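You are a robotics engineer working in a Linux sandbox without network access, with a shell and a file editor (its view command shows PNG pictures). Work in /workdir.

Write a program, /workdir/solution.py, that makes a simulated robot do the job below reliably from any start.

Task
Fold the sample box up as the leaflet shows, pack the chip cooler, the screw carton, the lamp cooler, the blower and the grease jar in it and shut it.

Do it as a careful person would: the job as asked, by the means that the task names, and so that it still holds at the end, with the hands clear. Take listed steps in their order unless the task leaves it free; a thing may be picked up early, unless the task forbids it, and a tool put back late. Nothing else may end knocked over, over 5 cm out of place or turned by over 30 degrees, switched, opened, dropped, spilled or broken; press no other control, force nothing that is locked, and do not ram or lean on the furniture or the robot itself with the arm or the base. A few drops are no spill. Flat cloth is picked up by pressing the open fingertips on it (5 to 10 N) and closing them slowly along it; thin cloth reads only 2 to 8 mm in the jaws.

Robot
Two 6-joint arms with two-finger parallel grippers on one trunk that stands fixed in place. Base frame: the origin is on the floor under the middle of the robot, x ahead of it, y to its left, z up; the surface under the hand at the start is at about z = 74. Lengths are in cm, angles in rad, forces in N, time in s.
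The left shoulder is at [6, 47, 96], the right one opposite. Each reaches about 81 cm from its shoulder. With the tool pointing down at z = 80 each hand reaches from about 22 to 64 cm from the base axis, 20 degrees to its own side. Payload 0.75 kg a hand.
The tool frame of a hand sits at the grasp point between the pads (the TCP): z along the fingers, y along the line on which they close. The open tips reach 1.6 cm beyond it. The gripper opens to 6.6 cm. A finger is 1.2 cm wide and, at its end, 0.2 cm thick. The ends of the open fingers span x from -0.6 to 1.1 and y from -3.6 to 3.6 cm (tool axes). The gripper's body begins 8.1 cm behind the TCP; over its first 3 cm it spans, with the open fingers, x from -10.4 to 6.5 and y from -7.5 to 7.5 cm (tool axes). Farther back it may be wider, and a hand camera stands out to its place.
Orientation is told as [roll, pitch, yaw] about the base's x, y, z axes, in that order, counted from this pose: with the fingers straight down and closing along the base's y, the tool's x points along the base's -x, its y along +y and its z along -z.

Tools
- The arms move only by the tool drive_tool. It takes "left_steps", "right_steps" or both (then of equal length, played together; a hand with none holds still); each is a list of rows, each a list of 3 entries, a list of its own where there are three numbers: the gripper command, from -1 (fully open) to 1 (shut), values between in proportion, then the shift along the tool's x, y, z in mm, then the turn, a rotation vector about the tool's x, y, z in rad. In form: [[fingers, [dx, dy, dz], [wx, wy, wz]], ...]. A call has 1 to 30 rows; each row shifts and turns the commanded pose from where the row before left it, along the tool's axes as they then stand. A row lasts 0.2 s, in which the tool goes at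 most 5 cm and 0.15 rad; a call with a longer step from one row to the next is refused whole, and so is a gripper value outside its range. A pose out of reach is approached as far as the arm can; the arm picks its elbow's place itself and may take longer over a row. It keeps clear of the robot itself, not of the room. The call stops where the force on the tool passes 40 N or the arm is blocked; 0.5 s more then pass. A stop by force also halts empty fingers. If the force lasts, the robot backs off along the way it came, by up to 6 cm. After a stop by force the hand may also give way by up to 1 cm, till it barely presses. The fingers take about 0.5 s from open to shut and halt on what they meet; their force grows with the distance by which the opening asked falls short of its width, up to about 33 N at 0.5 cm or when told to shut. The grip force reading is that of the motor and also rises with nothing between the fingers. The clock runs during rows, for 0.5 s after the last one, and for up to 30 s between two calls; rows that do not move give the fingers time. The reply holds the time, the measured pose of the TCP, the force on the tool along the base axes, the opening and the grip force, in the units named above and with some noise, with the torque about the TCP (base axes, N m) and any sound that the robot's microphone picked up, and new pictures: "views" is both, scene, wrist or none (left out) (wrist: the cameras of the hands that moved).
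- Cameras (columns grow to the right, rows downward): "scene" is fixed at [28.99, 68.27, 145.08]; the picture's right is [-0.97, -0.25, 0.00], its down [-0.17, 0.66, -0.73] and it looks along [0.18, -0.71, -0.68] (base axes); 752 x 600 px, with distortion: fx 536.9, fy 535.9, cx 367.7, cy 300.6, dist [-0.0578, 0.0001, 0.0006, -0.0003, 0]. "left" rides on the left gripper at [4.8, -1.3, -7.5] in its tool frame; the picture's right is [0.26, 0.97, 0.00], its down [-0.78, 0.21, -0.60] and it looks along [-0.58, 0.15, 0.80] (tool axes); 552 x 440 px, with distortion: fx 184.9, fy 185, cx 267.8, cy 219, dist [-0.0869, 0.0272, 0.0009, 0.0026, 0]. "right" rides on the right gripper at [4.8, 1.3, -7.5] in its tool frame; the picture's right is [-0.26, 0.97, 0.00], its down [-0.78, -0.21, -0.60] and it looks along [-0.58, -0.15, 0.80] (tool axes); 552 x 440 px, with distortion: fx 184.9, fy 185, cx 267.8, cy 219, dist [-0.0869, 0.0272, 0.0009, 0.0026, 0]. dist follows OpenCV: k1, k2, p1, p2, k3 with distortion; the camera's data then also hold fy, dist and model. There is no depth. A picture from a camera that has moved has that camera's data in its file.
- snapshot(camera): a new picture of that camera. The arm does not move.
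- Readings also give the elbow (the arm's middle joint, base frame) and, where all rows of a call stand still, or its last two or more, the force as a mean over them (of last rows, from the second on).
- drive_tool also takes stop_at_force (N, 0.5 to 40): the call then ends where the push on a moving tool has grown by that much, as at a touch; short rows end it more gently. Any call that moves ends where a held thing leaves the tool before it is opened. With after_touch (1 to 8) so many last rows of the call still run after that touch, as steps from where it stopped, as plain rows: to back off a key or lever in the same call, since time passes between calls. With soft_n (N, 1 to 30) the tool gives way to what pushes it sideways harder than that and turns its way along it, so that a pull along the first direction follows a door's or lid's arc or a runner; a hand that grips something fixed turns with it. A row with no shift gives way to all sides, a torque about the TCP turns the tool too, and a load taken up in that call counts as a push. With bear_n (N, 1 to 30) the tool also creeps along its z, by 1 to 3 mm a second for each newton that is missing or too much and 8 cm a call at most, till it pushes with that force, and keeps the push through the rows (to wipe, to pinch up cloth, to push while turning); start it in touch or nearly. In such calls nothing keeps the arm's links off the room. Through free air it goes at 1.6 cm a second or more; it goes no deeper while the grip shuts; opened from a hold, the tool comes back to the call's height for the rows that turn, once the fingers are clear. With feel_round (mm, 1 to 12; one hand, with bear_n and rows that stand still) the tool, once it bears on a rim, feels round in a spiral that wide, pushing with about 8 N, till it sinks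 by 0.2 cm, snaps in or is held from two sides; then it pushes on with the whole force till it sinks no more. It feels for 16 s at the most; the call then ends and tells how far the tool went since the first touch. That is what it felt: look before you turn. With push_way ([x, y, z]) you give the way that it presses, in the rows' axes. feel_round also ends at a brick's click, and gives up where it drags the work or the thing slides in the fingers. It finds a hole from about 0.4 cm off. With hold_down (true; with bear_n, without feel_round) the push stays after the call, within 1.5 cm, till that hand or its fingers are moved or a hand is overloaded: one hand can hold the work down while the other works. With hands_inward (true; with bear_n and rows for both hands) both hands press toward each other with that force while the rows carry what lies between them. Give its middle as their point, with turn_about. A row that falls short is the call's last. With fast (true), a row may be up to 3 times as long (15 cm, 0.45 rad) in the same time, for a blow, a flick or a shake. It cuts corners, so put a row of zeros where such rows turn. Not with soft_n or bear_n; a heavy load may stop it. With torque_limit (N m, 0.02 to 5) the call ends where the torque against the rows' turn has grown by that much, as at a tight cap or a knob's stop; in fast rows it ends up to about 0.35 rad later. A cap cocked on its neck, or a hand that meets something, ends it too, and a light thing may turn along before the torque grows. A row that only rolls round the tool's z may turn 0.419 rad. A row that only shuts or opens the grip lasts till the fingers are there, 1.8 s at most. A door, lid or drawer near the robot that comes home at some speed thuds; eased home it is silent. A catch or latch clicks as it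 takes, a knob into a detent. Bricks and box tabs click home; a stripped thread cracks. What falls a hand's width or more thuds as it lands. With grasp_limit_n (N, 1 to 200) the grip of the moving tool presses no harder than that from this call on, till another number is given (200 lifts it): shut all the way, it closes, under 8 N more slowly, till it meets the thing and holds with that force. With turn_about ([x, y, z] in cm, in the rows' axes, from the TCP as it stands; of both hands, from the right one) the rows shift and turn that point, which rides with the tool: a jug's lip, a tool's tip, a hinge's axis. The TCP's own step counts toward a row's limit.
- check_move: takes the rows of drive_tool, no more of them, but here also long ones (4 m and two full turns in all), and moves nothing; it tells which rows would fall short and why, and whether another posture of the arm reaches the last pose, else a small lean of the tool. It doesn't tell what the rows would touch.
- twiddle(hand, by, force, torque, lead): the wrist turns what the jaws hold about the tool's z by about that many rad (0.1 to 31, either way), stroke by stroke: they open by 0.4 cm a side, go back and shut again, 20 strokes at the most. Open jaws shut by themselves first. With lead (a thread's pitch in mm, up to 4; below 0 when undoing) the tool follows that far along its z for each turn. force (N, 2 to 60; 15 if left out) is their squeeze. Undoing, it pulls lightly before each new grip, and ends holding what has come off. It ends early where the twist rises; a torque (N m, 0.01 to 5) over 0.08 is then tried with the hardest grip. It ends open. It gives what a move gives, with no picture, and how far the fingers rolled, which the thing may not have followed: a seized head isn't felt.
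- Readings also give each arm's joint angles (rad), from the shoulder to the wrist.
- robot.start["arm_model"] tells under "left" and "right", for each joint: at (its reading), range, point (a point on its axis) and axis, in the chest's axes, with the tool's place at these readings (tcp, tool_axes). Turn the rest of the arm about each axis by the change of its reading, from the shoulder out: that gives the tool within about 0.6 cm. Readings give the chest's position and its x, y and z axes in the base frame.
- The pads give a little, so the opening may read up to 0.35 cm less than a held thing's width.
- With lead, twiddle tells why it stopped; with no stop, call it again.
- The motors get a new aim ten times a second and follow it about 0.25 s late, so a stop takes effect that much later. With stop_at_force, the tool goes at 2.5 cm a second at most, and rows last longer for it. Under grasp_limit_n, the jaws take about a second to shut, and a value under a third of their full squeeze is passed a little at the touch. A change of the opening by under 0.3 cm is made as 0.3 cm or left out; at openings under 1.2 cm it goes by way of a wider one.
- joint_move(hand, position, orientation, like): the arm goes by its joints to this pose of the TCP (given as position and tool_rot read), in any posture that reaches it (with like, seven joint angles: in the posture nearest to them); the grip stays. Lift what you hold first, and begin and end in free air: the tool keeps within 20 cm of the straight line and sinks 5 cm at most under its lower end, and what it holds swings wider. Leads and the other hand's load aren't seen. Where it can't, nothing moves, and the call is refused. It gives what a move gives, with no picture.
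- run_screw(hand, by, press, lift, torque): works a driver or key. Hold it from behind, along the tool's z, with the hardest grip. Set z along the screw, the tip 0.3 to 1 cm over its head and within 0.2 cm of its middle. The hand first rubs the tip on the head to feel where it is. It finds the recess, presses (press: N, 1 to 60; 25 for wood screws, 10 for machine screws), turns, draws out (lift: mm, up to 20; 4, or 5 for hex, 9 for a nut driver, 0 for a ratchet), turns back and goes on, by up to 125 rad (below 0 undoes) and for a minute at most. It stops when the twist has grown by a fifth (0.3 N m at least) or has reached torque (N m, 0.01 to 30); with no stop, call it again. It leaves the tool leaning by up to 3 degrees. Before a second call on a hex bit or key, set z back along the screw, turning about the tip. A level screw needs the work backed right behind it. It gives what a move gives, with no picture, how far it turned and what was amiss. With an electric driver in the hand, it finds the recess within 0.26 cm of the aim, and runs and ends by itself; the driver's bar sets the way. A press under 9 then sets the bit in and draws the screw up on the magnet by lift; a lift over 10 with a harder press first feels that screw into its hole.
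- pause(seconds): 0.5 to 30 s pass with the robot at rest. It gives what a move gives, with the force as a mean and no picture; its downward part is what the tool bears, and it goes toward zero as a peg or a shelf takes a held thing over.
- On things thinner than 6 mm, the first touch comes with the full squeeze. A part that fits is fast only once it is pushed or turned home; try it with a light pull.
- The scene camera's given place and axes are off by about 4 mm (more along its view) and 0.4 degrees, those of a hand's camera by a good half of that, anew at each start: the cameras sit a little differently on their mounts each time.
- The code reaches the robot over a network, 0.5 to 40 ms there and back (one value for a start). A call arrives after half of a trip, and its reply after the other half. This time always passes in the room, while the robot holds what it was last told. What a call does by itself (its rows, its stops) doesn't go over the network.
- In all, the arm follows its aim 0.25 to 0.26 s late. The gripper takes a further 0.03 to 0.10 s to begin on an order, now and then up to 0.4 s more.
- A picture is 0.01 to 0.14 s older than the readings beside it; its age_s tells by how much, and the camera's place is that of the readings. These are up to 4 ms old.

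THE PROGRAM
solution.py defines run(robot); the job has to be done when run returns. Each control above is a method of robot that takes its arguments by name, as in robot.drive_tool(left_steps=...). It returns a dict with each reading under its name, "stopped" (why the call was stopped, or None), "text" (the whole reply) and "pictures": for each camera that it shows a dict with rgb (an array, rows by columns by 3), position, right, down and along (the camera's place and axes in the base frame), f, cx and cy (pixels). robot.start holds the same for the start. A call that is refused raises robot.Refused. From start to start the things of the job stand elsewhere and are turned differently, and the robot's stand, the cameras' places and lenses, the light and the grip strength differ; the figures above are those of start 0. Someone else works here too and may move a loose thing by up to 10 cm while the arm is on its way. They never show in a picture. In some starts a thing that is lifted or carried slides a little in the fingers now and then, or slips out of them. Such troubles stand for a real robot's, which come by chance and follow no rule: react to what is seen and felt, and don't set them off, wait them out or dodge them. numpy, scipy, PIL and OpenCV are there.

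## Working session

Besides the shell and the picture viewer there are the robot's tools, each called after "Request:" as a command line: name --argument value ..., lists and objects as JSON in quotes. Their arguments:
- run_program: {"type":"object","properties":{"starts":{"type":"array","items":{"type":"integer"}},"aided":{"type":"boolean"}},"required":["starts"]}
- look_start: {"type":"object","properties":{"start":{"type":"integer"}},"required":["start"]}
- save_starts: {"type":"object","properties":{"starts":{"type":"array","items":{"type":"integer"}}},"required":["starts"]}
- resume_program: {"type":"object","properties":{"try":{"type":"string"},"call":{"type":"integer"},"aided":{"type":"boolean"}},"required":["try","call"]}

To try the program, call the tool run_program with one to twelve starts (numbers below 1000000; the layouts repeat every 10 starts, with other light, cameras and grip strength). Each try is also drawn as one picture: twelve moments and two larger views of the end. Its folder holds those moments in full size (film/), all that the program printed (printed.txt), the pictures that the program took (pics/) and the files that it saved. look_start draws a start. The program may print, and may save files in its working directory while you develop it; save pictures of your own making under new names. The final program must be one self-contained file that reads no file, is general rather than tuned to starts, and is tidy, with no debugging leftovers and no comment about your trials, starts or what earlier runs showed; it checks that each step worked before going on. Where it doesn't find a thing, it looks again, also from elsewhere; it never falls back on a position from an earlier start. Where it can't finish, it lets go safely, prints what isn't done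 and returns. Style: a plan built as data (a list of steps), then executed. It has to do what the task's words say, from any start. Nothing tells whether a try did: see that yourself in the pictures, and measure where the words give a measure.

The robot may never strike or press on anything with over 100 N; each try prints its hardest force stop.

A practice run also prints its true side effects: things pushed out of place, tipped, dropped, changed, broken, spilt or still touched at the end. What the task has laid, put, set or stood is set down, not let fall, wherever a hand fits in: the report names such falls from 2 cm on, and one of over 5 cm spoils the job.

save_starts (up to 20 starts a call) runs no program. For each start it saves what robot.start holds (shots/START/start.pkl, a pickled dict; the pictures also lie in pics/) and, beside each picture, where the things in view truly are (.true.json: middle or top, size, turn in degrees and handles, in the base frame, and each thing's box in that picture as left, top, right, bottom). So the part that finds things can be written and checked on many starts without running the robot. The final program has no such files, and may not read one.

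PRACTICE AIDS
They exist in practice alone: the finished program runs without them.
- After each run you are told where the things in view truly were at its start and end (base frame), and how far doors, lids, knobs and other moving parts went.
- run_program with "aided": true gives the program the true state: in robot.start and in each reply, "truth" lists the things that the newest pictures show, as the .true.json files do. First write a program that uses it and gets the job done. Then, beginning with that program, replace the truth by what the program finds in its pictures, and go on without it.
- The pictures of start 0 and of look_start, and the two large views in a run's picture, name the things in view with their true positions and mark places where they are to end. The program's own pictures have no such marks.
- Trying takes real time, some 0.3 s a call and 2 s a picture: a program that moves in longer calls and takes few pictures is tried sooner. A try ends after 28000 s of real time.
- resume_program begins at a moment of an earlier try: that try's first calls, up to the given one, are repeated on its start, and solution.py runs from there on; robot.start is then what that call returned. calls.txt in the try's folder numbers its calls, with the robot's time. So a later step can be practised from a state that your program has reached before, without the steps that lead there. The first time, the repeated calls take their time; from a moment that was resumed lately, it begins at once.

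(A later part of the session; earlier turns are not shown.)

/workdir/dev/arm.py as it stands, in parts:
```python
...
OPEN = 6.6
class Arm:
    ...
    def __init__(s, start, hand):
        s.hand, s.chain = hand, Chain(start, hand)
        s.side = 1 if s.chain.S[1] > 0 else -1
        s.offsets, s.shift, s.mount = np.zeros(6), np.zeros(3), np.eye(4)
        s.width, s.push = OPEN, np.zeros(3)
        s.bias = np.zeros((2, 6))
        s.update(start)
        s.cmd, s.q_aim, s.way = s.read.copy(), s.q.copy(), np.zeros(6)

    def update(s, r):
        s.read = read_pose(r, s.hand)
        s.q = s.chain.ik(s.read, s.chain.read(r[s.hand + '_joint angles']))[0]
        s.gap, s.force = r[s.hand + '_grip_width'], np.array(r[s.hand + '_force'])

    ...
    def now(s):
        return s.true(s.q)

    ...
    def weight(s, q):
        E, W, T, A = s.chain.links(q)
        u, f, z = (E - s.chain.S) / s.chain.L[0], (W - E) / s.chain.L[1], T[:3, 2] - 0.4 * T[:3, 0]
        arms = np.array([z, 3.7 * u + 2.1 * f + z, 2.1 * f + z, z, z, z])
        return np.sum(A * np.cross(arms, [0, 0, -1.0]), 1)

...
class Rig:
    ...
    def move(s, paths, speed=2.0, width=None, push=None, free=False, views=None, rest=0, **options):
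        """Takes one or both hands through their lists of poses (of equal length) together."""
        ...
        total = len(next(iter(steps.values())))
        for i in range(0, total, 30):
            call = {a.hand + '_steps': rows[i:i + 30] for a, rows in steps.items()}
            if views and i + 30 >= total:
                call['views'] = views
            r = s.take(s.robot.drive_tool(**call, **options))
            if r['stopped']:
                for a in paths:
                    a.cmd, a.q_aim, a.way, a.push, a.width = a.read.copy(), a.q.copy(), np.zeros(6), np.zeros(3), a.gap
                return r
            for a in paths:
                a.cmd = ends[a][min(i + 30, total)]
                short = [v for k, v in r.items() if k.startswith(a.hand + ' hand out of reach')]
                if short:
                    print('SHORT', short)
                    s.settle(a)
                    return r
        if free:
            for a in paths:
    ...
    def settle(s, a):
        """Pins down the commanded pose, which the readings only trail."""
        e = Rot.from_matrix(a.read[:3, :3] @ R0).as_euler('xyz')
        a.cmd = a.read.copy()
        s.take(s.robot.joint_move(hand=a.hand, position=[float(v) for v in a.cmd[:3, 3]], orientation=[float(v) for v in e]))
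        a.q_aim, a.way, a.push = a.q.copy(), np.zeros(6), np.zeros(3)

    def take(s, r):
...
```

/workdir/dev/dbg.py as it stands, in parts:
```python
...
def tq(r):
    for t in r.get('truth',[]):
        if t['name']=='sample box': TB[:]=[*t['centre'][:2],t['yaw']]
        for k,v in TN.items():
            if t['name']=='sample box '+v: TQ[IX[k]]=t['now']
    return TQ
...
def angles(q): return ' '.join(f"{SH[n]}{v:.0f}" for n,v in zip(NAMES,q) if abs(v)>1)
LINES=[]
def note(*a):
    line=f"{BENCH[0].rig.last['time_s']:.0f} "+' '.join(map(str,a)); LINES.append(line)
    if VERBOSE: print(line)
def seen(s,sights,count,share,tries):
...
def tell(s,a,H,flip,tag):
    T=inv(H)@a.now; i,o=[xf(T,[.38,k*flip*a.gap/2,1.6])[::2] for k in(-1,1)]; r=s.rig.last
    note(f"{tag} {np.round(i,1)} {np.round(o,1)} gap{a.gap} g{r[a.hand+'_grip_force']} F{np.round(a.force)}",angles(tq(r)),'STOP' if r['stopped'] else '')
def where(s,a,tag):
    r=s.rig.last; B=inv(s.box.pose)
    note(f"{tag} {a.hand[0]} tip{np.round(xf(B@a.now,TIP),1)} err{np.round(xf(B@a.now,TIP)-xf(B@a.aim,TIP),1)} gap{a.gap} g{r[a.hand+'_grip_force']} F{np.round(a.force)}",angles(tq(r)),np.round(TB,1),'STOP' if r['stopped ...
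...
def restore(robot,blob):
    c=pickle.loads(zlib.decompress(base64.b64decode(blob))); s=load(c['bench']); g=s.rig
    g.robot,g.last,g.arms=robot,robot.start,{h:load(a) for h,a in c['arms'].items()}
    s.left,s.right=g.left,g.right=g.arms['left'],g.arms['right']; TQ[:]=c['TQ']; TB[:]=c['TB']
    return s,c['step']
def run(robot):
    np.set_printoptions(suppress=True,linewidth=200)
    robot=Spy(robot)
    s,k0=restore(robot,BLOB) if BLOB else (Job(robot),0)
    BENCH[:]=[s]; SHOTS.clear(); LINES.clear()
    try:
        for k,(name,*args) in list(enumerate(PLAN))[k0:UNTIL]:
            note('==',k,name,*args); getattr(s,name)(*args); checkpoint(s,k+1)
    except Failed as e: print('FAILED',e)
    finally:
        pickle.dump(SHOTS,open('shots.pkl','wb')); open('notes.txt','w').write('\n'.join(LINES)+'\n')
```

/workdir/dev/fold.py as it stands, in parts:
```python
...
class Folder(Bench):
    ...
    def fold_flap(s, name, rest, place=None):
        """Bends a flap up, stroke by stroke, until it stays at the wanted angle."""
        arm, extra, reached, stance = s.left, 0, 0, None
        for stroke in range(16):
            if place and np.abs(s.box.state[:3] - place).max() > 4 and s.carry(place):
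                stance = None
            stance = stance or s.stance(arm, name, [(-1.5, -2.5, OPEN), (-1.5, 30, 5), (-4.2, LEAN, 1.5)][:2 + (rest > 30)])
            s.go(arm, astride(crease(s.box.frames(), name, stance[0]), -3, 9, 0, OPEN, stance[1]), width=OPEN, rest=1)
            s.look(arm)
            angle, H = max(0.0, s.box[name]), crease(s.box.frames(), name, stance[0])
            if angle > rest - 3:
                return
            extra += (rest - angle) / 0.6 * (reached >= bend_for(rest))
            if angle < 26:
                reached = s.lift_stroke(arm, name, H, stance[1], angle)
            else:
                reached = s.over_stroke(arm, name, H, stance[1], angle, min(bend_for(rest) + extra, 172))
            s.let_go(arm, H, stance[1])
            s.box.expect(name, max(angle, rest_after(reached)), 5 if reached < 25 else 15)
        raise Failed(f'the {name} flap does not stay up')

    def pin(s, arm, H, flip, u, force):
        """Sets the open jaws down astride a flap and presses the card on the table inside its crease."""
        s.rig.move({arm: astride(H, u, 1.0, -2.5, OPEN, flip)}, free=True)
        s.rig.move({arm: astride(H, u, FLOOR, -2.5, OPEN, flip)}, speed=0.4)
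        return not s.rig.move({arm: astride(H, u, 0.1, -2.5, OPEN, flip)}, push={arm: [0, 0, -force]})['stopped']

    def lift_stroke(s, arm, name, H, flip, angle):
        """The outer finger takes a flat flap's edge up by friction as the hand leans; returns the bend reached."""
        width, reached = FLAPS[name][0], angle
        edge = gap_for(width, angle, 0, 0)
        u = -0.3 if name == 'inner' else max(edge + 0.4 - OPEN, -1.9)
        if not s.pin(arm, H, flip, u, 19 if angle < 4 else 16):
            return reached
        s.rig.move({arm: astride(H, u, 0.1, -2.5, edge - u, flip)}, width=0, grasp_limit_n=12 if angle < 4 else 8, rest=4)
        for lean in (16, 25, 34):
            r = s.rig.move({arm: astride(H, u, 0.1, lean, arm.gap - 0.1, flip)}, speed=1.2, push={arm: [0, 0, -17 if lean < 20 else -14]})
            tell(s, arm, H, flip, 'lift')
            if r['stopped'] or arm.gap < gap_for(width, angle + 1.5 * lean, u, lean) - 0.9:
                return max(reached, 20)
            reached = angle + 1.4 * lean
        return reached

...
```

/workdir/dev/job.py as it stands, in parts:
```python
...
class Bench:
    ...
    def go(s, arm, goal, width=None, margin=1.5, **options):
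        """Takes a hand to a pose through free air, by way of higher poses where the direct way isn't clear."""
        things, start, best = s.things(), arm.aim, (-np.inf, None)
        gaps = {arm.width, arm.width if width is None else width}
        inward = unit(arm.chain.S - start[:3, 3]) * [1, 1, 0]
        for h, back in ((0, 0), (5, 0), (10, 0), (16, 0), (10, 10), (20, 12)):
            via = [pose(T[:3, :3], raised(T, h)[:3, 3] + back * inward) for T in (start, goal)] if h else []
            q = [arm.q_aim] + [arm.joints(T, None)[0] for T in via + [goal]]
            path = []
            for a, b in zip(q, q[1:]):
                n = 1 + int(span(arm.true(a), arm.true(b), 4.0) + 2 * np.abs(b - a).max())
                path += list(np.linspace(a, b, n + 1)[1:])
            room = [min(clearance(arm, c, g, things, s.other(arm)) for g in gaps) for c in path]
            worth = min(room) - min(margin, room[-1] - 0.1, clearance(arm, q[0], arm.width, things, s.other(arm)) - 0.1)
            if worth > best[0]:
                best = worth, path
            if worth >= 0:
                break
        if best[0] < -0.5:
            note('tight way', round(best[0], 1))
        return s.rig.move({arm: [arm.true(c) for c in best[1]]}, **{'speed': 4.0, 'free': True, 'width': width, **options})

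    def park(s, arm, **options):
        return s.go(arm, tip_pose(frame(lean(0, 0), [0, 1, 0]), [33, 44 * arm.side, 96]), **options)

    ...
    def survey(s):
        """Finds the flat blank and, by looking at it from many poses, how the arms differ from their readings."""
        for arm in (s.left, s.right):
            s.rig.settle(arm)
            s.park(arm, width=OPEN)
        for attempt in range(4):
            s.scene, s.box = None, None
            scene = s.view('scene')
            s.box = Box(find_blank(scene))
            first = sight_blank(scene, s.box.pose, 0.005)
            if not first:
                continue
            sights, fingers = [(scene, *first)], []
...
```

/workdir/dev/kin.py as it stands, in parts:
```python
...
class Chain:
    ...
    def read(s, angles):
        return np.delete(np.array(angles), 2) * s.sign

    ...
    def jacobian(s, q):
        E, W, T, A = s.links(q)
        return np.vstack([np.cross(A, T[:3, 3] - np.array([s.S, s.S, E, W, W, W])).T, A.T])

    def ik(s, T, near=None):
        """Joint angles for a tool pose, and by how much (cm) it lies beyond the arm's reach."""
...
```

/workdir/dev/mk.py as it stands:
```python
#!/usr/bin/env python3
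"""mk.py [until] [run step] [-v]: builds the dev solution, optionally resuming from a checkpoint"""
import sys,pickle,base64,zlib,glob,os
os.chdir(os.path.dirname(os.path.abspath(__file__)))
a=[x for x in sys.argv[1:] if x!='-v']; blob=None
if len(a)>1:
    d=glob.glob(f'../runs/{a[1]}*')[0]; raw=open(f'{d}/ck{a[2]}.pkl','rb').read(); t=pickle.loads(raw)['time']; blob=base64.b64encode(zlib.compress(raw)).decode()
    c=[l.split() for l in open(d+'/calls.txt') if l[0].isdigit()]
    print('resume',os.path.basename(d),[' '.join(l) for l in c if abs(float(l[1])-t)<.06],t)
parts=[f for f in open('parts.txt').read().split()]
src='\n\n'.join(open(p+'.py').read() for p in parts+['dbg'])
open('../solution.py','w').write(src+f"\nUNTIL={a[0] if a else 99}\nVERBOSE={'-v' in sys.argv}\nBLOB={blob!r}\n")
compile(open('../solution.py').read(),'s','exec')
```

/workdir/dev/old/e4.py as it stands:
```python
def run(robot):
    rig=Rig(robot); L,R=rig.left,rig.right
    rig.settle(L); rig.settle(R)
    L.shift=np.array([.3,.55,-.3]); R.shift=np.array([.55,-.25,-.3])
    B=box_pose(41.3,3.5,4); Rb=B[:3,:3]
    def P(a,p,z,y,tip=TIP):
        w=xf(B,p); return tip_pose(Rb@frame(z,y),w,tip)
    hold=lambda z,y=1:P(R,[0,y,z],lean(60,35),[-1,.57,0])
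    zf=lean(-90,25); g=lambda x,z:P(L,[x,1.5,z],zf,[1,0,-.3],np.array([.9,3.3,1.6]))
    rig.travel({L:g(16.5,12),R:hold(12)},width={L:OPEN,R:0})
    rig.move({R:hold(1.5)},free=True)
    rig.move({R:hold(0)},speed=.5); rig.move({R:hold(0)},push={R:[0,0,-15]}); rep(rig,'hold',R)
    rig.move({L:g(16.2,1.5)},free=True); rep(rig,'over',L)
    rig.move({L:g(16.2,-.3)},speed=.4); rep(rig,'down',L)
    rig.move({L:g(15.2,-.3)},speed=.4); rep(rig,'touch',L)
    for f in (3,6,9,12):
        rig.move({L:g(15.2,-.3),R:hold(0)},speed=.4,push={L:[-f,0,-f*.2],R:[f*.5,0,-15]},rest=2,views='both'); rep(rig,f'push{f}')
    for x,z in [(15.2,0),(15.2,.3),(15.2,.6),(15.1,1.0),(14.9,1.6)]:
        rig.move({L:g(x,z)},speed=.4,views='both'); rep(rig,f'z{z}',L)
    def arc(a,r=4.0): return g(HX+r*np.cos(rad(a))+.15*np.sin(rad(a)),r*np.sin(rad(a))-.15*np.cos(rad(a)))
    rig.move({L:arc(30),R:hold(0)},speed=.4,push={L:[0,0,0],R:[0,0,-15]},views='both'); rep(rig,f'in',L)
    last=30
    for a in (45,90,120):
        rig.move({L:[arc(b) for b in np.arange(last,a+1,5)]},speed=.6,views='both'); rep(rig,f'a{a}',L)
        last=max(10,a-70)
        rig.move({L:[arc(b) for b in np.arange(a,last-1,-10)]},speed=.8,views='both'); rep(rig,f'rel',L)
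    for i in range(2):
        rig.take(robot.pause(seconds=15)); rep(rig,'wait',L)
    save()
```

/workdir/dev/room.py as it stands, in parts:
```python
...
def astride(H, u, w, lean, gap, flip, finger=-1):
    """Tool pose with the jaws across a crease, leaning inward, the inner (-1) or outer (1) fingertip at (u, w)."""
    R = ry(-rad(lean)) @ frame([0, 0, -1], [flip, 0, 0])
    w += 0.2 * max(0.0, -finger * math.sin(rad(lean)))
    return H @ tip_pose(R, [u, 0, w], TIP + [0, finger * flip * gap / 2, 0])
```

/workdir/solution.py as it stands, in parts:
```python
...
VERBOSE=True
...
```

View /workdir/runs/027_start1/film.png

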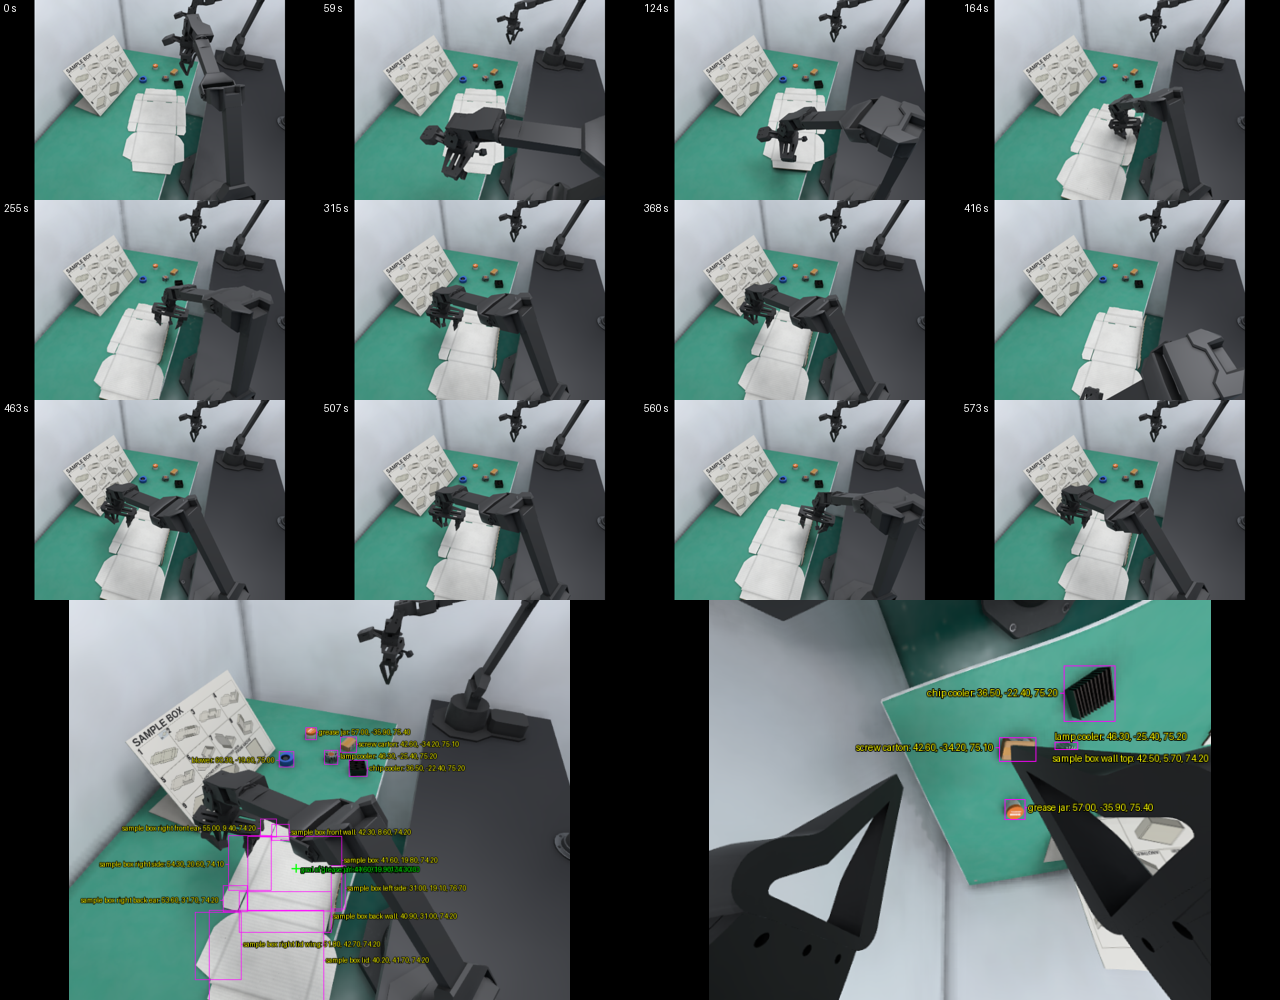

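```bash
cd /workdir/dev; python - <<'E'
import re
s=open('fold.py').read()
s=s.replace("""            return reached
        s.rig.move({arm: astride(H, u, 0.1, -2.5, edge - u, flip)}, width=0, grasp_limit_n=12 if angle < 4 else 8, rest=4)
""","""            return reached
        tell(s, arm, H, flip, 'pinned')
        s.rig.move({arm: astride(H, u, 0.1, -2.5, edge - u, flip)}, width=0, grasp_limit_n=12 if angle < 4 else 8, rest=4, views='wrist')
        tell(s, arm, H, flip, 'closed')
""")
s=s.replace("for stroke in range(16):","for stroke in range(3):")
open('fold.py','w').write(s)
s=open('dbg.py').read()
s=s.replace("""angles(tq(r)),'STOP' if r['stopped'] else '')
def where""","""angles(tq(r)),np.round(TB,1),'STOP' if r['stopped'] else '')
def where""")
open('dbg.py','w').write(s)
E
./mk.py 5 027 4 -v; ls old; sed -n 1,12p ../runs/027_start1/calls.txt
```

```text
resume 027_start1 ['168 267.8 s drive_tool', '169 267.8 s snapshot'] 267.8
an10.py
an11.py
an12.py
an2.py
an3.py
an4.py
an5.py
an6.py
an7.py
an8.py
an9.py
c1.py
e1.py
e10.py
e11.py
e12.py
e13.py
e14.py
e15.py
e2.py
e3.py
e4.py
e5.py
e6.py
e7.py
e8.py
e9.py
mk.sh
rect.py
refine.py
top.py
1 0.8 s joint_move
2 4.3 s drive_tool
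3 5.1 s joint_move
4 6.0 s drive_tool
5 6.0 s snapshot
6 14.6 s drive_tool
7 20.1 s drive_tool
8 20.1 s snapshot
9 26.1 s drive_tool
10 26.1 s snapshot
11 29.0 s drive_tool
12 29.0 s snapshot
```

Request:
resume_program --try "027_start1" --call 169 --aided true

```text
start 1: the program ran to its end; ended at 331 s after 61 calls; force stops 4, the hardest at 40 N; side effects: none; picture: runs/028_start1/film.png
truly, at the start (base frame, cm): sample box middle [42.0, 3.9, 74.1], turned 13.0 degrees; chip cooler middle [36.5, -21.9, 75.2], turned -65.0 degrees; sample box inside top [42.0, 4.0, 74.3], turned 13.0 degrees; screw carton middle [42.6, -34.2, 75.1], turned -107.0 degrees; lamp cooler middle [46.3, -25.4, 75.2], turned -98.0 degrees; blower middle [60.3, -19.6, 75.0], turned -125.0 degrees; grease jar middle [57.0, -35.9, 75.4], turned -105.0 degrees; sample box left side middle [29.6, 1.0, 74.1], turned to 0.0 degrees (shut 90.0, open 0.0); sample box left back ear middle [27.1, 11.9, 74.1], turned to 0.0 degrees (shut 90.0, open 0.0); sample box left front ear middle [32.1, -9.9, 74.1], turned to -0.0 degrees (shut 90.0, open 0.0); sample box back wall middle [39.5, 14.8, 74.1], turned to -0.0 degrees (shut 90.0, open 0.0); sample box front wall middle [44.5, -7.1, 74.1], turned to -0.0 degrees (shut 90.0, open 0.0); sample box wall top middle [45.2, -9.9, 74.1], turned to -0.0 degrees (shut 90.0, open 0.0); sample box left lid wing middle [25.6, 23.0, 74.1], turned to 0.0 degrees (shut 90.0, open 0.0); sample box inner wall middle [45.8, -12.6, 74.1], turned to -0.0 degrees (shut 90.0, open 0.0); sample box lid middle [37.1, 25.3, 74.1], turned to -0.0 degrees (shut 90.0, open 0.0)
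truly, at the end (base frame, cm): sample box middle [39.9, 19.8, 74.2], turned 5.0 degrees; chip cooler middle [36.5, -22.4, 75.2], turned -69.0 degrees; sample box inside top [39.9, 19.9, 74.3], turned 5.0 degrees; screw carton middle [42.6, -34.2, 75.1], turned -107.0 degrees; lamp cooler middle [46.3, -25.4, 75.2], turned -98.0 degrees; blower middle [60.3, -19.6, 75.0], turned -125.0 degrees; grease jar middle [57.0, -35.9, 75.4], turned -105.0 degrees; sample box right back ear middle [51.6, 31.9, 74.2], turned to 0.2 degrees (shut 90.0, open 0.0); sample box right side middle [52.5, 20.8, 74.2], turned to 0.0 degrees (shut 90.0, open 0.0); sample box back wall middle [39.0, 31.0, 74.1], turned to -0.0 degrees (shut 90.0, open 0.0); sample box right lid wing middle [49.7, 42.9, 74.2], turned to 0.1 degrees (shut 90.0, open 0.0); sample box right front ear middle [53.4, 9.6, 74.2], turned to 0.6 degrees (shut 90.0, open 0.0); sample box lid middle [38.1, 41.6, 74.1], turned to -0.0 degrees (shut 90.0, open 0.0); sample box front wall middle [40.8, 8.6, 74.2], turned to 0.0 degrees (shut 90.0, open 0.0); sample box wall top middle [41.0, 5.7, 74.2], turned to 0.1 degrees (shut 90.0, open 0.0); sample box left side middle [29.1, 18.9, 76.6], turned to 74.8 degrees (shut 90.0, open 0.0)
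truly, parts that move: sample box left side turns from 90 (shut) to 0 (open) degrees: 0 at the start, 0 to 148.3 on the way, 74.8 at the end; sample box left back ear turns from 90 (shut) to 0 (open) degrees: 0 at the start, -27.5 to 0.1 on the way, -8.3 at the end; sample box left front ear turns from 90 (shut) to 0 (open) degrees: -0 at the start, -27.3 to 0.1 on the way, -8.3 at the end; sample box back wall turns from 90 (shut) to 0 (open) degrees: -0 at the start, -0.7 to 0.2 on the way, -0 at the end; sample box front wall turns from 90 (shut) to 0 (open) degrees: -0 at the start, -0 to 0.9 on the way, 0 at the end; sample box wall top turns from 90 (shut) to 0 (open) degrees: -0 at the start, -0 to 0.1 on the way, 0.1 at the end; sample box left lid wing turns from 90 (shut) to 0 (open) degrees: 0 at the start, 0 to 0.1 on the way, 0.1 at the end; sample box inner wall turns from 90 (shut) to 0 (open) degrees: -0 at the start, -0 to 0.1 on the way, 0.1 at the end
268 == 4 fold_flap far 86 (42, 20, 3)
269 look#0 360 0.82 [45.9 20.4  8.7] n84 T35 | d[-0.4 -0.  -0.3] n83 nF-8 nB-8 T35
269 carry ('near', np.float64(0.0), -1) 0.0
278 look#1 286 0.76 [43.6 20.5  3.8] n81 T35 | d[-0.3 -0.1 -0.2] n81 nF-8 nB-8 T35
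280 look#2 328 0.83 [43.6 20.5  3.8] n81 T35 | d[-0.3 -0.1 -0.2] n81 nF-8 nB-8 T35
280 carry ('near', np.float64(0.0), -1) 0.0
288 look#3 340 0.82 [43.6 20.1  3.2] n78 T35 | d[-0.2 -0.1  0.2] n78 nF-8 nB-8 T35
290 look#4 351 0.82 [43.5 20.1  3.1] n78 T35 | d[-0.3 -0.1  0.1] n78 nF-8 nB-8 T35
290 carry ('near', np.float64(0.0), -1) 0.0
298 look#5 346 0.84 [43.6 20.   3.3] n74 T35 | d[-0.2 -0.   0.3] n75 nF-8 nB-8 T35
298 stance far 6.5 1 1.1
301 look#6 418 0.89 [43.5 20.1  3.2] n74 T36 | d[-0.3  0.1  0.2] n75 nF-8 nB-8 T35
304 STOP stopped in row 1 (left hand): the force on the tool passed its limit at 40 N (the readings
309 look#7 432 0.89 [43.5 20.   3.2] n75 T37 | d[-0.3  0.   0.2] n75 nF-8 nB-8 T35
313 pinned [-0.9  0.1] [ 5.6 -0.2] gap6.57 g0.1 F[17. -6. 18.] n75 nF-8 nB-8 T35 [43.8 20.   3. ] 
314 closed [-0.7  0.1] [ 4.4 -0.1] gap5.13 g5.7 F[18. -6.  3.] n75 nF-8 nB-8 T35 [43.2 20.   3. ] 
316 lift [-0.8  0.2] [1.9 0.8] gap2.72 g0.2 F[13. -5.  5.] n75 nF-8 nB-8 T35 [42.7 19.9  4. ] 
320 look#8 418 0.88 [41.5 20.   3.6] n74 T37 | d[-0.3  0.   0.6] n75 nF-8 nB-8 T35
324 pinned [-1.   0.1] [ 5.6 -0.2] gap6.55 g0.0 F[14. -6. 19.] n75 nF-8 nB-8 T35 [41.8 20.   3. ] 
326 closed [-0.8  0.1] [ 4.4 -0.1] gap5.22 g4.2 F[12. -4.  7.] n75 nF-8 nB-8 T35 [41.2 19.9  4. ] 
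327 lift [-1.   0.2] [2.1 0.9] gap3.12 g0.1 F[11. -5.  5.] n75 nF-8 nB-8 T35 [40.8 19.9  4. ] 
FAILED the far flap does not stay up
```

```bash
cd /workdir/dev; grep -l "'far'" old/e*.py; grep -n "bear_n" old/*.py | cut -c1-220 | head; python - <<'E'
s=open('dbg.py').read()
s=s.replace("def where(s,a,tag):","""def torques(s,a,tag):
    r=s.rig.last; J=a.chain.jacobian(a.q); tau=J[:3].T@a.force/100+J[3:].T@np.array(r[a.hand+'_torque']); qc=a.chain.ik(a.cmd,a.q)[0]
    note(tag,'tau',np.round(tau,2),'K*dq',np.round((a.q-qc)*a.STIFF,2),'g',np.round(a.weight(a.q)[1:5],1),'way',a.way,'lever',np.round(J[2,1:3]),'err',np.round((a.q-a.q_aim)*1e3))
def where(s,a,tag):""")
open('dbg.py','w').write(s)
s=open('fold.py').read()
s=s.replace("""        tell(s, arm, H, flip, 'pinned')
""","""        tell(s, arm, H, flip, 'pinned'); torques(s, arm, '  ')
""").replace("""        tell(s, arm, H, flip, 'closed')
""","""        tell(s, arm, H, flip, 'closed'); torques(s, arm, '  ')
""").replace("""            tell(s, arm, H, flip, 'lift')
""","""            tell(s, arm, H, flip, 'lift'); torques(s, arm, '  ')
""").replace("""speed=0.4)
        return not""","""speed=0.4); tell(s, arm, H, flip, 'down'); torques(s, arm, '  ')
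        return not""").replace("range(3):\n            if place","range(2):\n            if place")
open('fold.py','w').write(s)
E
./mk.py 5 027 4 -v
```

```text
old/e10.py
resume 027_start1 ['168 267.8 s drive_tool', '169 267.8 s snapshot'] 267.8
```

Request:
resume_program --try "027_start1" --call 169 --aided true

```text
start 1: the program ran to its end; ended at 303 s after 32 calls; force stops 0; side effects: none; picture: runs/029_start1/film.png
truly, at the start (base frame, cm): sample box middle [42.0, 3.9, 74.1], turned 13.0 degrees; chip cooler middle [36.5, -21.9, 75.2], turned -65.0 degrees; sample box inside top [42.0, 4.0, 74.3], turned 13.0 degrees; screw carton middle [42.6, -34.2, 75.1], turned -107.0 degrees; lamp cooler middle [46.3, -25.4, 75.2], turned -98.0 degrees; blower middle [60.3, -19.6, 75.0], turned -125.0 degrees; grease jar middle [57.0, -35.9, 75.4], turned -105.0 degrees; sample box left side middle [29.6, 1.0, 74.1], turned to 0.0 degrees (shut 90.0, open 0.0); sample box left back ear middle [27.1, 11.9, 74.1], turned to 0.0 degrees (shut 90.0, open 0.0); sample box left front ear middle [32.1, -9.9, 74.1], turned to -0.0 degrees (shut 90.0, open 0.0); sample box back wall middle [39.5, 14.8, 74.1], turned to -0.0 degrees (shut 90.0, open 0.0); sample box front wall middle [44.5, -7.1, 74.1], turned to -0.0 degrees (shut 90.0, open 0.0); sample box wall top middle [45.2, -9.9, 74.1], turned to -0.0 degrees (shut 90.0, open 0.0); sample box left lid wing middle [25.6, 23.0, 74.1], turned to 0.0 degrees (shut 90.0, open 0.0); sample box inner wall middle [45.8, -12.6, 74.1], turned to -0.0 degrees (shut 90.0, open 0.0); sample box lid middle [37.1, 25.3, 74.1], turned to -0.0 degrees (shut 90.0, open 0.0)
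truly, at the end (base frame, cm): sample box middle [42.2, 20.3, 74.2], turned 6.0 degrees; chip cooler middle [36.5, -22.4, 75.2], turned -69.0 degrees; sample box inside top [42.1, 20.4, 74.3], turned 6.0 degrees; screw carton middle [42.6, -34.2, 75.1], turned -107.0 degrees; lamp cooler middle [46.3, -25.4, 75.2], turned -98.0 degrees; blower middle [60.3, -19.6, 75.0], turned -125.0 degrees; grease jar middle [57.0, -35.9, 75.4], turned -105.0 degrees; sample box right back ear middle [53.6, 32.7, 74.2], turned to 0.1 degrees (shut 90.0, open 0.0); sample box right side middle [54.8, 21.6, 74.2], turned to 0.0 degrees (shut 90.0, open 0.0); sample box back wall middle [41.0, 31.4, 74.2], turned to 0.0 degrees (shut 90.0, open 0.0); sample box right lid wing middle [51.5, 43.6, 74.2], turned to 0.1 degrees (shut 90.0, open 0.0); sample box right front ear middle [56.0, 10.4, 74.2], turned to 0.7 degrees (shut 90.0, open 0.0); sample box lid middle [39.9, 42.1, 74.2], turned to -0.0 degrees (shut 90.0, open 0.0); sample box front wall middle [43.3, 9.1, 74.2], turned to 0.2 degrees (shut 90.0, open 0.0); sample box left back ear middle [30.1, 30.2, 76.6], turned to -8.3 degrees (shut 90.0, open 0.0); sample box left side middle [31.7, 19.2, 76.7], turned to 81.3 degrees (shut 90.0, open 0.0)
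truly, parts that move: sample box left side turns from 90 (shut) to 0 (open) degrees: 0 at the start, 0 to 83.4 on the way, 81.3 at the end; sample box left back ear turns from 90 (shut) to 0 (open) degrees: 0 at the start, -8.3 to 0 on the way, -8.3 at the end; sample box left front ear turns from 90 (shut) to 0 (open) degrees: -0 at the start, -8.3 to -0 on the way, -8.3 at the end; sample box back wall turns from 90 (shut) to 0 (open) degrees: -0 at the start, -0.3 to -0 on the way, 0 at the end; sample box front wall turns from 90 (shut) to 0 (open) degrees: -0 at the start, -0 to 0.9 on the way, 0.2 at the end; sample box wall top turns from 90 (shut) to 0 (open) degrees: -0 at the start, -0 to 0.1 on the way, 0.1 at the end; sample box left lid wing turns from 90 (shut) to 0 (open) degrees: 0 at the start, 0 to 0.1 on the way, 0.1 at the end; sample box inner wall turns from 90 (shut) to 0 (open) degrees: -0 at the start, -0 to 0.1 on the way, 0.1 at the end
  0.1] n81 nF-8 nB-8 T35
285 down [0.2 1.4] [6.7 1.3] gap6.55 g0.0 F[-12.   4.   4.] n81 nF-8 nB-8 T35 [43.9 20.6  4. ] 
285    tau [ 0.    0.45  3.45 -0.04  2.85  0.02] K*dq [ 0.74 -7.    2.87  0.24 -0.35  0.11] g [5.3 2.1 0.3 0.2] way [ 1.  1. -1. -1. -1.  1.] lever [-54. -27.] err [ 17. -21.  -9.  19.  -0.  14.]
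285 pinned [-0.4  0.1] [ 6.2 -0.1] gap6.54 g0.1 F[11. -3. 16.] n81 nF-8 nB-8 T35 [43.9 20.6  4. ] 
285    tau [ 0.37 -9.79 -7.1   0.1  -1.39  0.06] K*dq [  0.77 -12.47   0.55   0.29  -0.71   0.1 ] g [5.3 2.  0.3 0.2] way [ 1.  1. -1. -1. -1.  1.] lever [-54. -27.] err [ 18.  -3.   3.  13. -11.  13.]
287 closed [0.1 0.2] [4.5 0. ] gap4.45 g3.1 F[17. -6.  2.] n81 nF-8 nB-8 T35 [43.4 20.5  4. ] 
287    tau [ 0.47 -4.62 -6.57  0.16 -3.31 -0.01] K*dq [ 0.93 -4.86  2.15  0.27 -1.08  0.09] g [5.3 2.  0.3 0.2] way [-1. -1.  1. -1. -1.  1.] lever [-53. -26.] err [ 17. -17.  29.  12. -21.  12.]
288 lift [-0.2  0.2] [1.4 0.6] gap1.63 g0.0 F[12. -5.  1.] n81 nF-8 nB-8 T35 [43.  20.5  5. ] 
288    tau [-0.09 -3.03 -5.35  0.27 -2.36 -0.05] K*dq [ 1.06 -0.88 -0.89  0.32 -0.37  0.01] g [4.9 2.  0.1 0.5] way [-1. -1.  1.  1. -1. -1.] lever [-51. -27.] err [ 20.  -3.  15. -10.  21.  -4.]
293 look#3 417 0.92 [42.6 20.5  5. ] n82 T35 | d[-0.3  0.1  0. ] n81 nF-8 nB-8 T35
296 down [0.3 1.3] [6.9 1.3] gap6.59 g0.1 F[-7.  2.  3.] n81 nF-8 nB-8 T35 [42.9 20.4  5. ] 
296    tau [-0.3  -0.02  1.93 -0.01  1.74  0.04] K*dq [ 0.77 -6.57  1.38  0.27 -0.37  0.1 ] g [5.3 2.1 0.3 0.2] way [ 1.  1. -1. -1. -1.  1.] lever [-54. -27.] err [ 16. -18. -14.  22.   0.  13.]
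296 pinned [-0.2  0.1] [ 6.3 -0.1] gap6.59 g0.0 F[14. -5. 17.] n81 nF-8 nB-8 T35 [42.9 20.4  5. ] 
296    tau [ -0.19 -11.13  -8.63  -0.08  -1.97   0.11] K*dq [  0.86 -12.07  -1.05   0.29  -0.73   0.12] g [5.3 2.  0.3 0.2] way [ 1.  1. -1. -1. -1.  1.] lever [-53. -26.] err [ 18.   0.  -3.  15. -11.  15.]
298 closed [0.1 0.1] [ 4.7 -0. ] gap4.58 g8.9 F[15. -4.  3.] n81 nF-8 nB-8 T35 [42.7 20.4  5. ] 
298    tau [ 0.58 -4.34 -5.81  0.1  -2.63 -0.03] K*dq [ 1.02 -3.46 -0.28  0.28 -0.79  0.17] g [5.2 2.  0.3 0.2] way [-1. -1.  1. -1. -1. -1.] lever [-52. -26.] err [ 17.  -9.  16.  14. -12.  14.]
300 lift [-0.1  0.2] [1.6 0.6] gap1.82 g0.1 F[12. -6.  0.] n81 nF-8 nB-8 T35 [42.3 20.3  6. ] 
300    tau [-0.25 -2.34 -4.86  0.23 -2.15 -0.03] K*dq [ 1.18 -0.76 -1.32  0.31 -0.38  0.03] g [4.8 2.  0.1 0.5] way [-1. -1.  1.  1. -1. -1.] lever [-50. -27.] err [ 21.  -1.  10. -11.  21.  -2.]
FAILED the far flap does not stay up
```

```bash
cd /workdir/dev; python - <<'E'
s=open('fold.py').read()
s=s.replace("; torques(s, arm, '  ')","").replace("; tell(s, arm, H, flip, 'down')","").replace("        tell(s, arm, H, flip, 'pinned')\n","").replace("        tell(s, arm, H, flip, 'closed')\n","").replace(", rest=4, views='wrist')",", rest=4)").replace("range(2):\n            if place","range(16):\n            if place")
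s=s.replace("s.rig.move({arm: astride(H, u, 0.1, -2.5, OPEN, flip)}, push={arm: [0, 0, -force]})","s.rig.move({arm: [astride(H, u, 0.1, -2.5, OPEN, flip)] * 2}, push={arm: [0, 0, -force]})")
open('fold.py','w').write(s)
s=open('arm.py').read()
s=s.replace("""a.read.copy(), a.q.copy(), np.zeros(6), np.zeros(3), a.gap
""","""a.read.copy(), a.q.copy(), np.zeros(6), np.zeros(3), a.gap
                    a.unsure = True
""").replace("""        a.q_aim, a.way, a.push = a.q.copy(), np.zeros(6), np.zeros(3)
""","""        a.q_aim, a.way, a.push, a.unsure = a.q.copy(), np.zeros(6), np.zeros(3), False
""").replace("""        s.bias = np.zeros((2, 6))
""","""        s.bias, s.unsure = np.zeros((2, 6)), True
""")
open('arm.py','w').write(s)
s=open('job.py').read()
s=s.replace("""        things, start, best = s.things(), arm.aim, (-np.inf, None)
""","""        if arm.unsure:
            s.rig.settle(arm)
        things, start, best = s.things(), arm.aim, (-np.inf, None)
""").replace("""            s.rig.settle(arm)
            s.park(arm, width=OPEN)""","""            s.park(arm, width=OPEN)""")
open('job.py','w').write(s)
s=open('dbg.py').read()
s=s.replace("    return s,c['step']","    for a in g.arms.values(): a.update(robot.start); a.unsure=bool(np.abs(a.push).sum()==0 and (a.width>6 or a.now[2,3]>84))\n    return s,c['step']")
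s=s.replace("    if VERBOSE: print(line)","").replace("open('notes.txt','w').write('\\n'.join(LINES)+'\\n')","open('notes.txt','w').write('\\n'.join(LINES)+'\\n')\n        if VERBOSE: print('\\n'.join(LINES[-3:]))")
open('dbg.py','w').write(s)
E
grep -n "VERBOSE" dbg.py; sed -n 60,66p ../runs/027_start1/calls.txt; ./mk.py 7 027 4 -v
```

```text
65:        if VERBOSE: print('\n'.join(LINES[-3:]))
60 127.3 s drive_tool
61 128.1 s drive_tool
62 129.6 s drive_tool
63 130.9 s drive_tool
64 132.4 s drive_tool
65 133.8 s drive_tool
66 134.8 s drive_tool
resume 027_start1 ['168 267.8 s drive_tool', '169 267.8 s snapshot'] 267.8
```

Request:
resume_program --try "027_start1" --call 169 --aided true

```text
start 1: the program ran to its end; ended at 534 s after 228 calls; force stops 0; side effects: none; picture: runs/030_start1/film.png
truly, at the start (base frame, cm): sample box middle [42.0, 3.9, 74.1], turned 13.0 degrees; chip cooler middle [36.5, -21.9, 75.2], turned -65.0 degrees; sample box inside top [42.0, 4.0, 74.3], turned 13.0 degrees; screw carton middle [42.6, -34.2, 75.1], turned -107.0 degrees; lamp cooler middle [46.3, -25.4, 75.2], turned -98.0 degrees; blower middle [60.3, -19.6, 75.0], turned -125.0 degrees; grease jar middle [57.0, -35.9, 75.4], turned -105.0 degrees; sample box left side middle [29.6, 1.0, 74.1], turned to 0.0 degrees (shut 90.0, open 0.0); sample box left back ear middle [27.1, 11.9, 74.1], turned to 0.0 degrees (shut 90.0, open 0.0); sample box left front ear middle [32.1, -9.9, 74.1], turned to -0.0 degrees (shut 90.0, open 0.0); sample box back wall middle [39.5, 14.8, 74.1], turned to -0.0 degrees (shut 90.0, open 0.0); sample box front wall middle [44.5, -7.1, 74.1], turned to -0.0 degrees (shut 90.0, open 0.0); sample box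 wall top middle [45.2, -9.9, 74.1], turned to -0.0 degrees (shut 90.0, open 0.0); sample box left lid wing middle [25.6, 23.0, 74.1], turned to 0.0 degrees (shut 90.0, open 0.0); sample box inner wall middle [45.8, -12.6, 74.1], turned to -0.0 degrees (shut 90.0, open 0.0); sample box lid middle [37.1, 25.3, 74.1], turned to -0.0 degrees (shut 90.0, open 0.0)
truly, at the end (base frame, cm): sample box middle [40.9, 20.1, 74.2], turned 4.0 degrees; chip cooler middle [36.5, -22.4, 75.2], turned -69.0 degrees; sample box inside top [40.9, 20.3, 74.3], turned 4.0 degrees; screw carton middle [42.6, -34.2, 75.1], turned -107.0 degrees; lamp cooler middle [46.3, -25.4, 75.2], turned -98.0 degrees; blower middle [60.3, -19.6, 75.0], turned -125.0 degrees; grease jar middle [57.0, -35.9, 75.4], turned -105.0 degrees; sample box right side middle [53.6, 21.0, 74.2], turned to 0.1 degrees (shut 90.0, open 0.0); sample box right back ear middle [52.8, 32.1, 74.2], turned to 0.1 degrees (shut 90.0, open 0.0); sample box back wall middle [40.1, 31.3, 74.1], turned to -0.0 degrees (shut 90.0, open 0.0); sample box right front ear middle [54.3, 9.7, 74.2], turned to 0.5 degrees (shut 90.0, open 0.0); sample box right lid wing middle [51.0, 43.1, 74.2], turned to 0.1 degrees (shut 90.0, open 0.0); sample box front wall middle [41.6, 8.9, 74.2], turned to 0.4 degrees (shut 90.0, open 0.0); sample box wall top middle [41.8, 6.0, 74.2], turned to 0.0 degrees (shut 90.0, open 0.0); sample box lid middle [39.4, 42.0, 74.1], turned to -0.0 degrees (shut 90.0, open 0.0); sample box left side middle [30.4, 19.4, 76.7], turned to 81.7 degrees (shut 90.0, open 0.0)
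truly, parts that move: sample box left side turns from 90 (shut) to 0 (open) degrees: 0 at the start, 0 to 84.3 on the way, 81.7 at the end; sample box left back ear turns from 90 (shut) to 0 (open) degrees: 0 at the start, -8.3 to 0 on the way, -8.3 at the end; sample box left front ear turns from 90 (shut) to 0 (open) degrees: -0 at the start, -8.3 to -0 on the way, -8.3 at the end; sample box back wall turns from 90 (shut) to 0 (open) degrees: -0 at the start, -0.2 to -0 on the way, -0 at the end; sample box front wall turns from 90 (shut) to 0 (open) degrees: -0 at the start, -0 to 0.8 on the way, 0.4 at the end; sample box wall top turns from 90 (shut) to 0 (open) degrees: -0 at the start, -0 to 0.1 on the way, 0 at the end; sample box left lid wing turns from 90 (shut) to 0 (open) degrees: 0 at the start, 0 to 0.1 on the way, 0.1 at the end; sample box inner wall turns from 90 (shut) to 0 (open) degrees: -0 at the start, -0 to -0 on the way, 0 at the end
FAILED the far flap does not stay up
520 lift [-1.1  0.2] [2.1 0.9] gap3.33 g0.9 F[ 3. -2.  8.] n82 nF-8 nB-8 T35 [41.7 20.2  3. ] 
524 look#25 422 0.86 [41.3 20.1  3.4] n82 T35 | d[-0.3  0.   0.4] n82 nF-8 nB-8 T35
531 lift [-1.1  0.2] [2.5 1. ] gap3.67 g0.1 F[10. -3.  9.] n82 nF-8 nB-8 T35 [40.9 20.1  4. ]
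```

```bash
cd /workdir; cat > dev/n <<'E'
#!/bin/bash
# prints notes of the latest (or given) run
d=$(ls -d /workdir/runs/${1:-}* | tail -1); echo $d; cut -c1-${W:-190} $d/notes.txt | sed 's/np.float64//g; s/  */ /g; s/\[ /[/g; s/ \]/]/g; s/stopped in row/row/; s/: the force on the tool passed its limit at 40 N.*//'
E
chmod +x dev/n; dev/n
```

```text
/workdir/runs/030_start1
268 == 4 fold_flap far 86 (42, 20, 3)
270 look#0 361 0.80 [45.9 20.4 8.7] n84 T35 | d[-0.4 -0. -0.3] n83 nF-8 nB-8 T35
270 carry ('near', (0.0), -1) 0.0
278 look#1 289 0.81 [42. 20.5 3.6] n84 T35 | d[-0.3 -0.1 -0.4] n83 nF-8 nB-8 T35
278 stance far 4.3 1 0.5
281 look#2 445 0.88 [42. 20.6 3.7] n84 T35 | d[-0.3 -0. -0.3] n83 nF-8 nB-8 T35
288 lift [-1. 0.1] [1.1 0.6] gap2.15 g2.6 F[-3. 1. 14.] n83 nF-8 nB-8 T35 [41.5 20.5 4.] 
292 look#3 420 0.89 [41.1 20.5 4.5] n83 T35 | d[-0.3 -0. 0.5] n83 nF-8 nB-8 T35
300 lift [-0.8 0.2] [1. 0.6] gap1.88 g1.4 F[-4. 1. 10.] n83 nF-8 nB-8 T35 [40.8 20.5 5.] 
304 look#4 426 0.90 [40.4 20.4 5.2] n83 T35 | d[-0.3 0. 0.2] n83 nF-8 nB-8 T35
311 lift [-1.1 0.2] [2.5 1.] gap3.7 g0.0 F[9. -4. 12.] n83 nF-8 nB-8 T35 [39.9 20.4 6.] 
316 look#5 408 0.88 [39.5 20.4 5.9] n83 T35 | d[-0.2 -0. -0.1] n83 nF-8 nB-8 T35
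323 lift [-0.9 0.1] [1.9 0.8] gap2.93 g0.8 F[5. -5. 11.] n83 nF-8 nB-8 T35 [39. 20.4 7.] 
327 look#6 391 0.86 [38.6 20.3 6.6] n83 T35 | d[-0.3 -0.1 0.6] n83 nF-8 nB-8 T35
334 lift [-1.2 0.1] [2.4 1.] gap3.69 g0.0 F[5. -4. 12.] n83 nF-8 nB-8 T35 [38.2 20.3 7.] 
338 look#7 399 0.88 [38. 20.2 7.5] n83 T35 | d[-0.3 -0.1 0.5] n83 nF-8 nB-8 T35
345 lift [-0.9 0.2] [2. 0.9] gap3.08 g0.0 F[8. -5. 10.] n83 nF-8 nB-8 T35 [37.3 20.1 9.] 
353 look#8 361 0.88 [35.3 20. 8.6] n82 f-2 T33 | d[-0.3 0.1 0.6] n82 nF-8 nB-8 T35
353 carry ('tuck', (0.0), 1) 0.0
363 look#9 420 0.85 [41.3 19.6 2.1] n84 T33 | d[-0.3 0.1 0.1] n82 nF-8 nB-8 T35
363 stance far 4.3 1 0.5
367 look#10 461 0.86 [41.3 19.6 2.1] n83 T35 | d[-0.3 0.1 0.1] n82 nF-8 nB-8 T35
375 lift [-1.1 0.2] [1.4 0.7] gap2.6 g1.2 F[2. -2. 7.] n82 nF-8 nB-8 T35 [40.8 19.6 3.] 
379 look#11 399 0.85 [39. 19.6 1.8] n83 T35 | d[-0.3 -0. -0.2] n82 nF-8 nB-8 T35
386 lift [-1.1 0.1] [2.4 1.] gap3.65 g0.5 F[7. -6. 11.] n82 nF-8 nB-8 T35 [38.8 19.6 2.] 
390 look#12 434 0.87 [38.4 19.6 2.3] n83 T35 | d[-0.3 0. 0.3] n82 nF-8 nB-8 T35
397 lift [-1. 0.1] [1.9 0.8] gap2.96 g0.0 F[4. -2. 11.] n82 nF-8 nB-8 T35 [37.9 19.6 3.] 
401 look#13 403 0.87 [37.4 19.5 3.2] n83 T35 | d[-0.3 -0.1 0.2] n82 nF-8 nB-8 T35
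409 lift [0.1 0.3] [0.5 0.4] gap0.47 g0.1 F[0. -0. 4.] n82 nF-8 nB-8 T35 [37. 19.6 4.] 
417 look#14 414 0.83 [36.3 19.7 2.6] n88 T33 | d[-0.3 0. 0.6] n82 nF-8 nB-8 T35
417 carry ('tuck', (0.0), 1) 0.0
425 look#15 439 0.86 [41.2 19.6 1.6] n84 T34 | d[-0.4 0.1 0.6] n82 nF-8 nB-8 T35
425 stance far 4.3 1 0.5
430 look#16 449 0.83 [41.3 19.5 1.5] n83 T36 | d[-0.3 -0. 0.5] n82 nF-8 nB-8 T35
437 lift [-1. 0.1] [1.9 0.8] gap2.91 g0.1 F[9. -5. 7.] n82 nF-8 nB-8 T35 [40.3 19.4 2.] 
441 look#17 438 0.86 [39.9 19.4 2.2] n82 T36 | d[-0.3 0. 0.2] n82 nF-8 nB-8 T35
448 lift [-1.1 0.1] [2. 0.9] gap3.21 g0.0 F[5. -3. 10.] n82 nF-8 nB-8 T35 [39.4 19.4 3.] 
452 look#18 409 0.82 [39.1 19.4 2.8] n82 T36 | d[-0.2 -0. -0.2] n82 nF-8 nB-8 T35
459 lift [-0.9 0.1] [1.8 0.8] gap2.75 g0.0 F[7. -4. 10.] n82 nF-8 nB-8 T35 [38.5 19.4 3.] 
464 look#19 410 0.88 [37.1 19.5 1.8] n87 T36 | d[-0.3 -0. -0.2] n82 nF-8 nB-8 T35
471 lift [-0.9 0.2] [1.9 0.9] gap2.89 g0.4 F[0. -2. 8.] n82 nF-8 nB-8 T35 [36.8 19.5 2.] 
478 look#20 388 0.83 [36.3 19.5 2.2] n83 f-1 T33 | d[-0.3 0. 0.2] n82 nF-8 nB-8 T35
478 carry ('tuck', (0.0), 1) 0.0
487 look#21 424 0.85 [41. 19.4 1.4] n84 T34 | d[-0.4 0.1 0.4] n82 nF-8 nB-8 T35
492 look#22 452 0.69 x10 [41.1 19.3 1.4] n82 f-1 T34 | d[-0.3 -0. 0.4] n82 nF-8 nB-8 T35
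492 carry ('near', (0.0), 1) 0.1
504 look#23 424 0.80 [42. 20.1 2.8] n82 f-1 T35 | d[-0.3 -0.1 -0.2] n82 nF-8 nB-8 T35
504 stance far 4.3 1 0.7
513 look#24 452 0.91 [42. 20.2 2.8] n82 T35 | d[-0.3 -0. -0.2] n82 nF-8 nB-8 T35
520 lift [-1.1 0.2] [2.1 0.9] gap3.33 g0.9 F[3. -2. 8.] n82 nF-8 nB-8 T35 [41.7 20.2 3.] 
524 look#25 422 0.86 [41.3 20.1 3.4] n82 T35 | d[-0.3 0. 0.4] n82 nF-8 nB-8 T35
531 lift [-1.1 0.2] [2.5 1.] gap3.67 g0.1 F[10. -3. 9.] n82 nF-8 nB-8 T35 [40.9 20.1 4.] 
```

```bash
cd /workdir/dev; cp fold.py /tmp/fold_clean.py; python - <<'E'
s=open('fold.py').read()
s=s.replace("""            return reached
        s.rig.move({arm: astride(H, u, 0.1, -2.5, edge - u, flip)}, width=0, grasp_limit_n=12 if angle < 4 else 8, rest=4)
""","""            return reached
        tell(s, arm, H, flip, 'pinned'); torques(s, arm, '  ')
        s.rig.move({arm: astride(H, u, 0.1, -2.5, edge - u, flip)}, width=0, grasp_limit_n=12 if angle < 4 else 8, rest=4, views='wrist')
        tell(s, arm, H, flip, 'closed'); torques(s, arm, '  ')
""").replace("""            tell(s, arm, H, flip, 'lift')
""","""            tell(s, arm, H, flip, 'lift'); torques(s, arm, '  ')
""").replace("""speed=0.4)
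        return not""","""speed=0.4); tell(s, arm, H, flip, 'down'); torques(s, arm, '  ')
        return not""").replace("range(16):\n            if place","range(2):\n            if place")
open('fold.py','w').write(s)
E
./mk.py 5 027 4
```

```text
resume 027_start1 ['168 267.8 s drive_tool', '169 267.8 s snapshot'] 267.8
```

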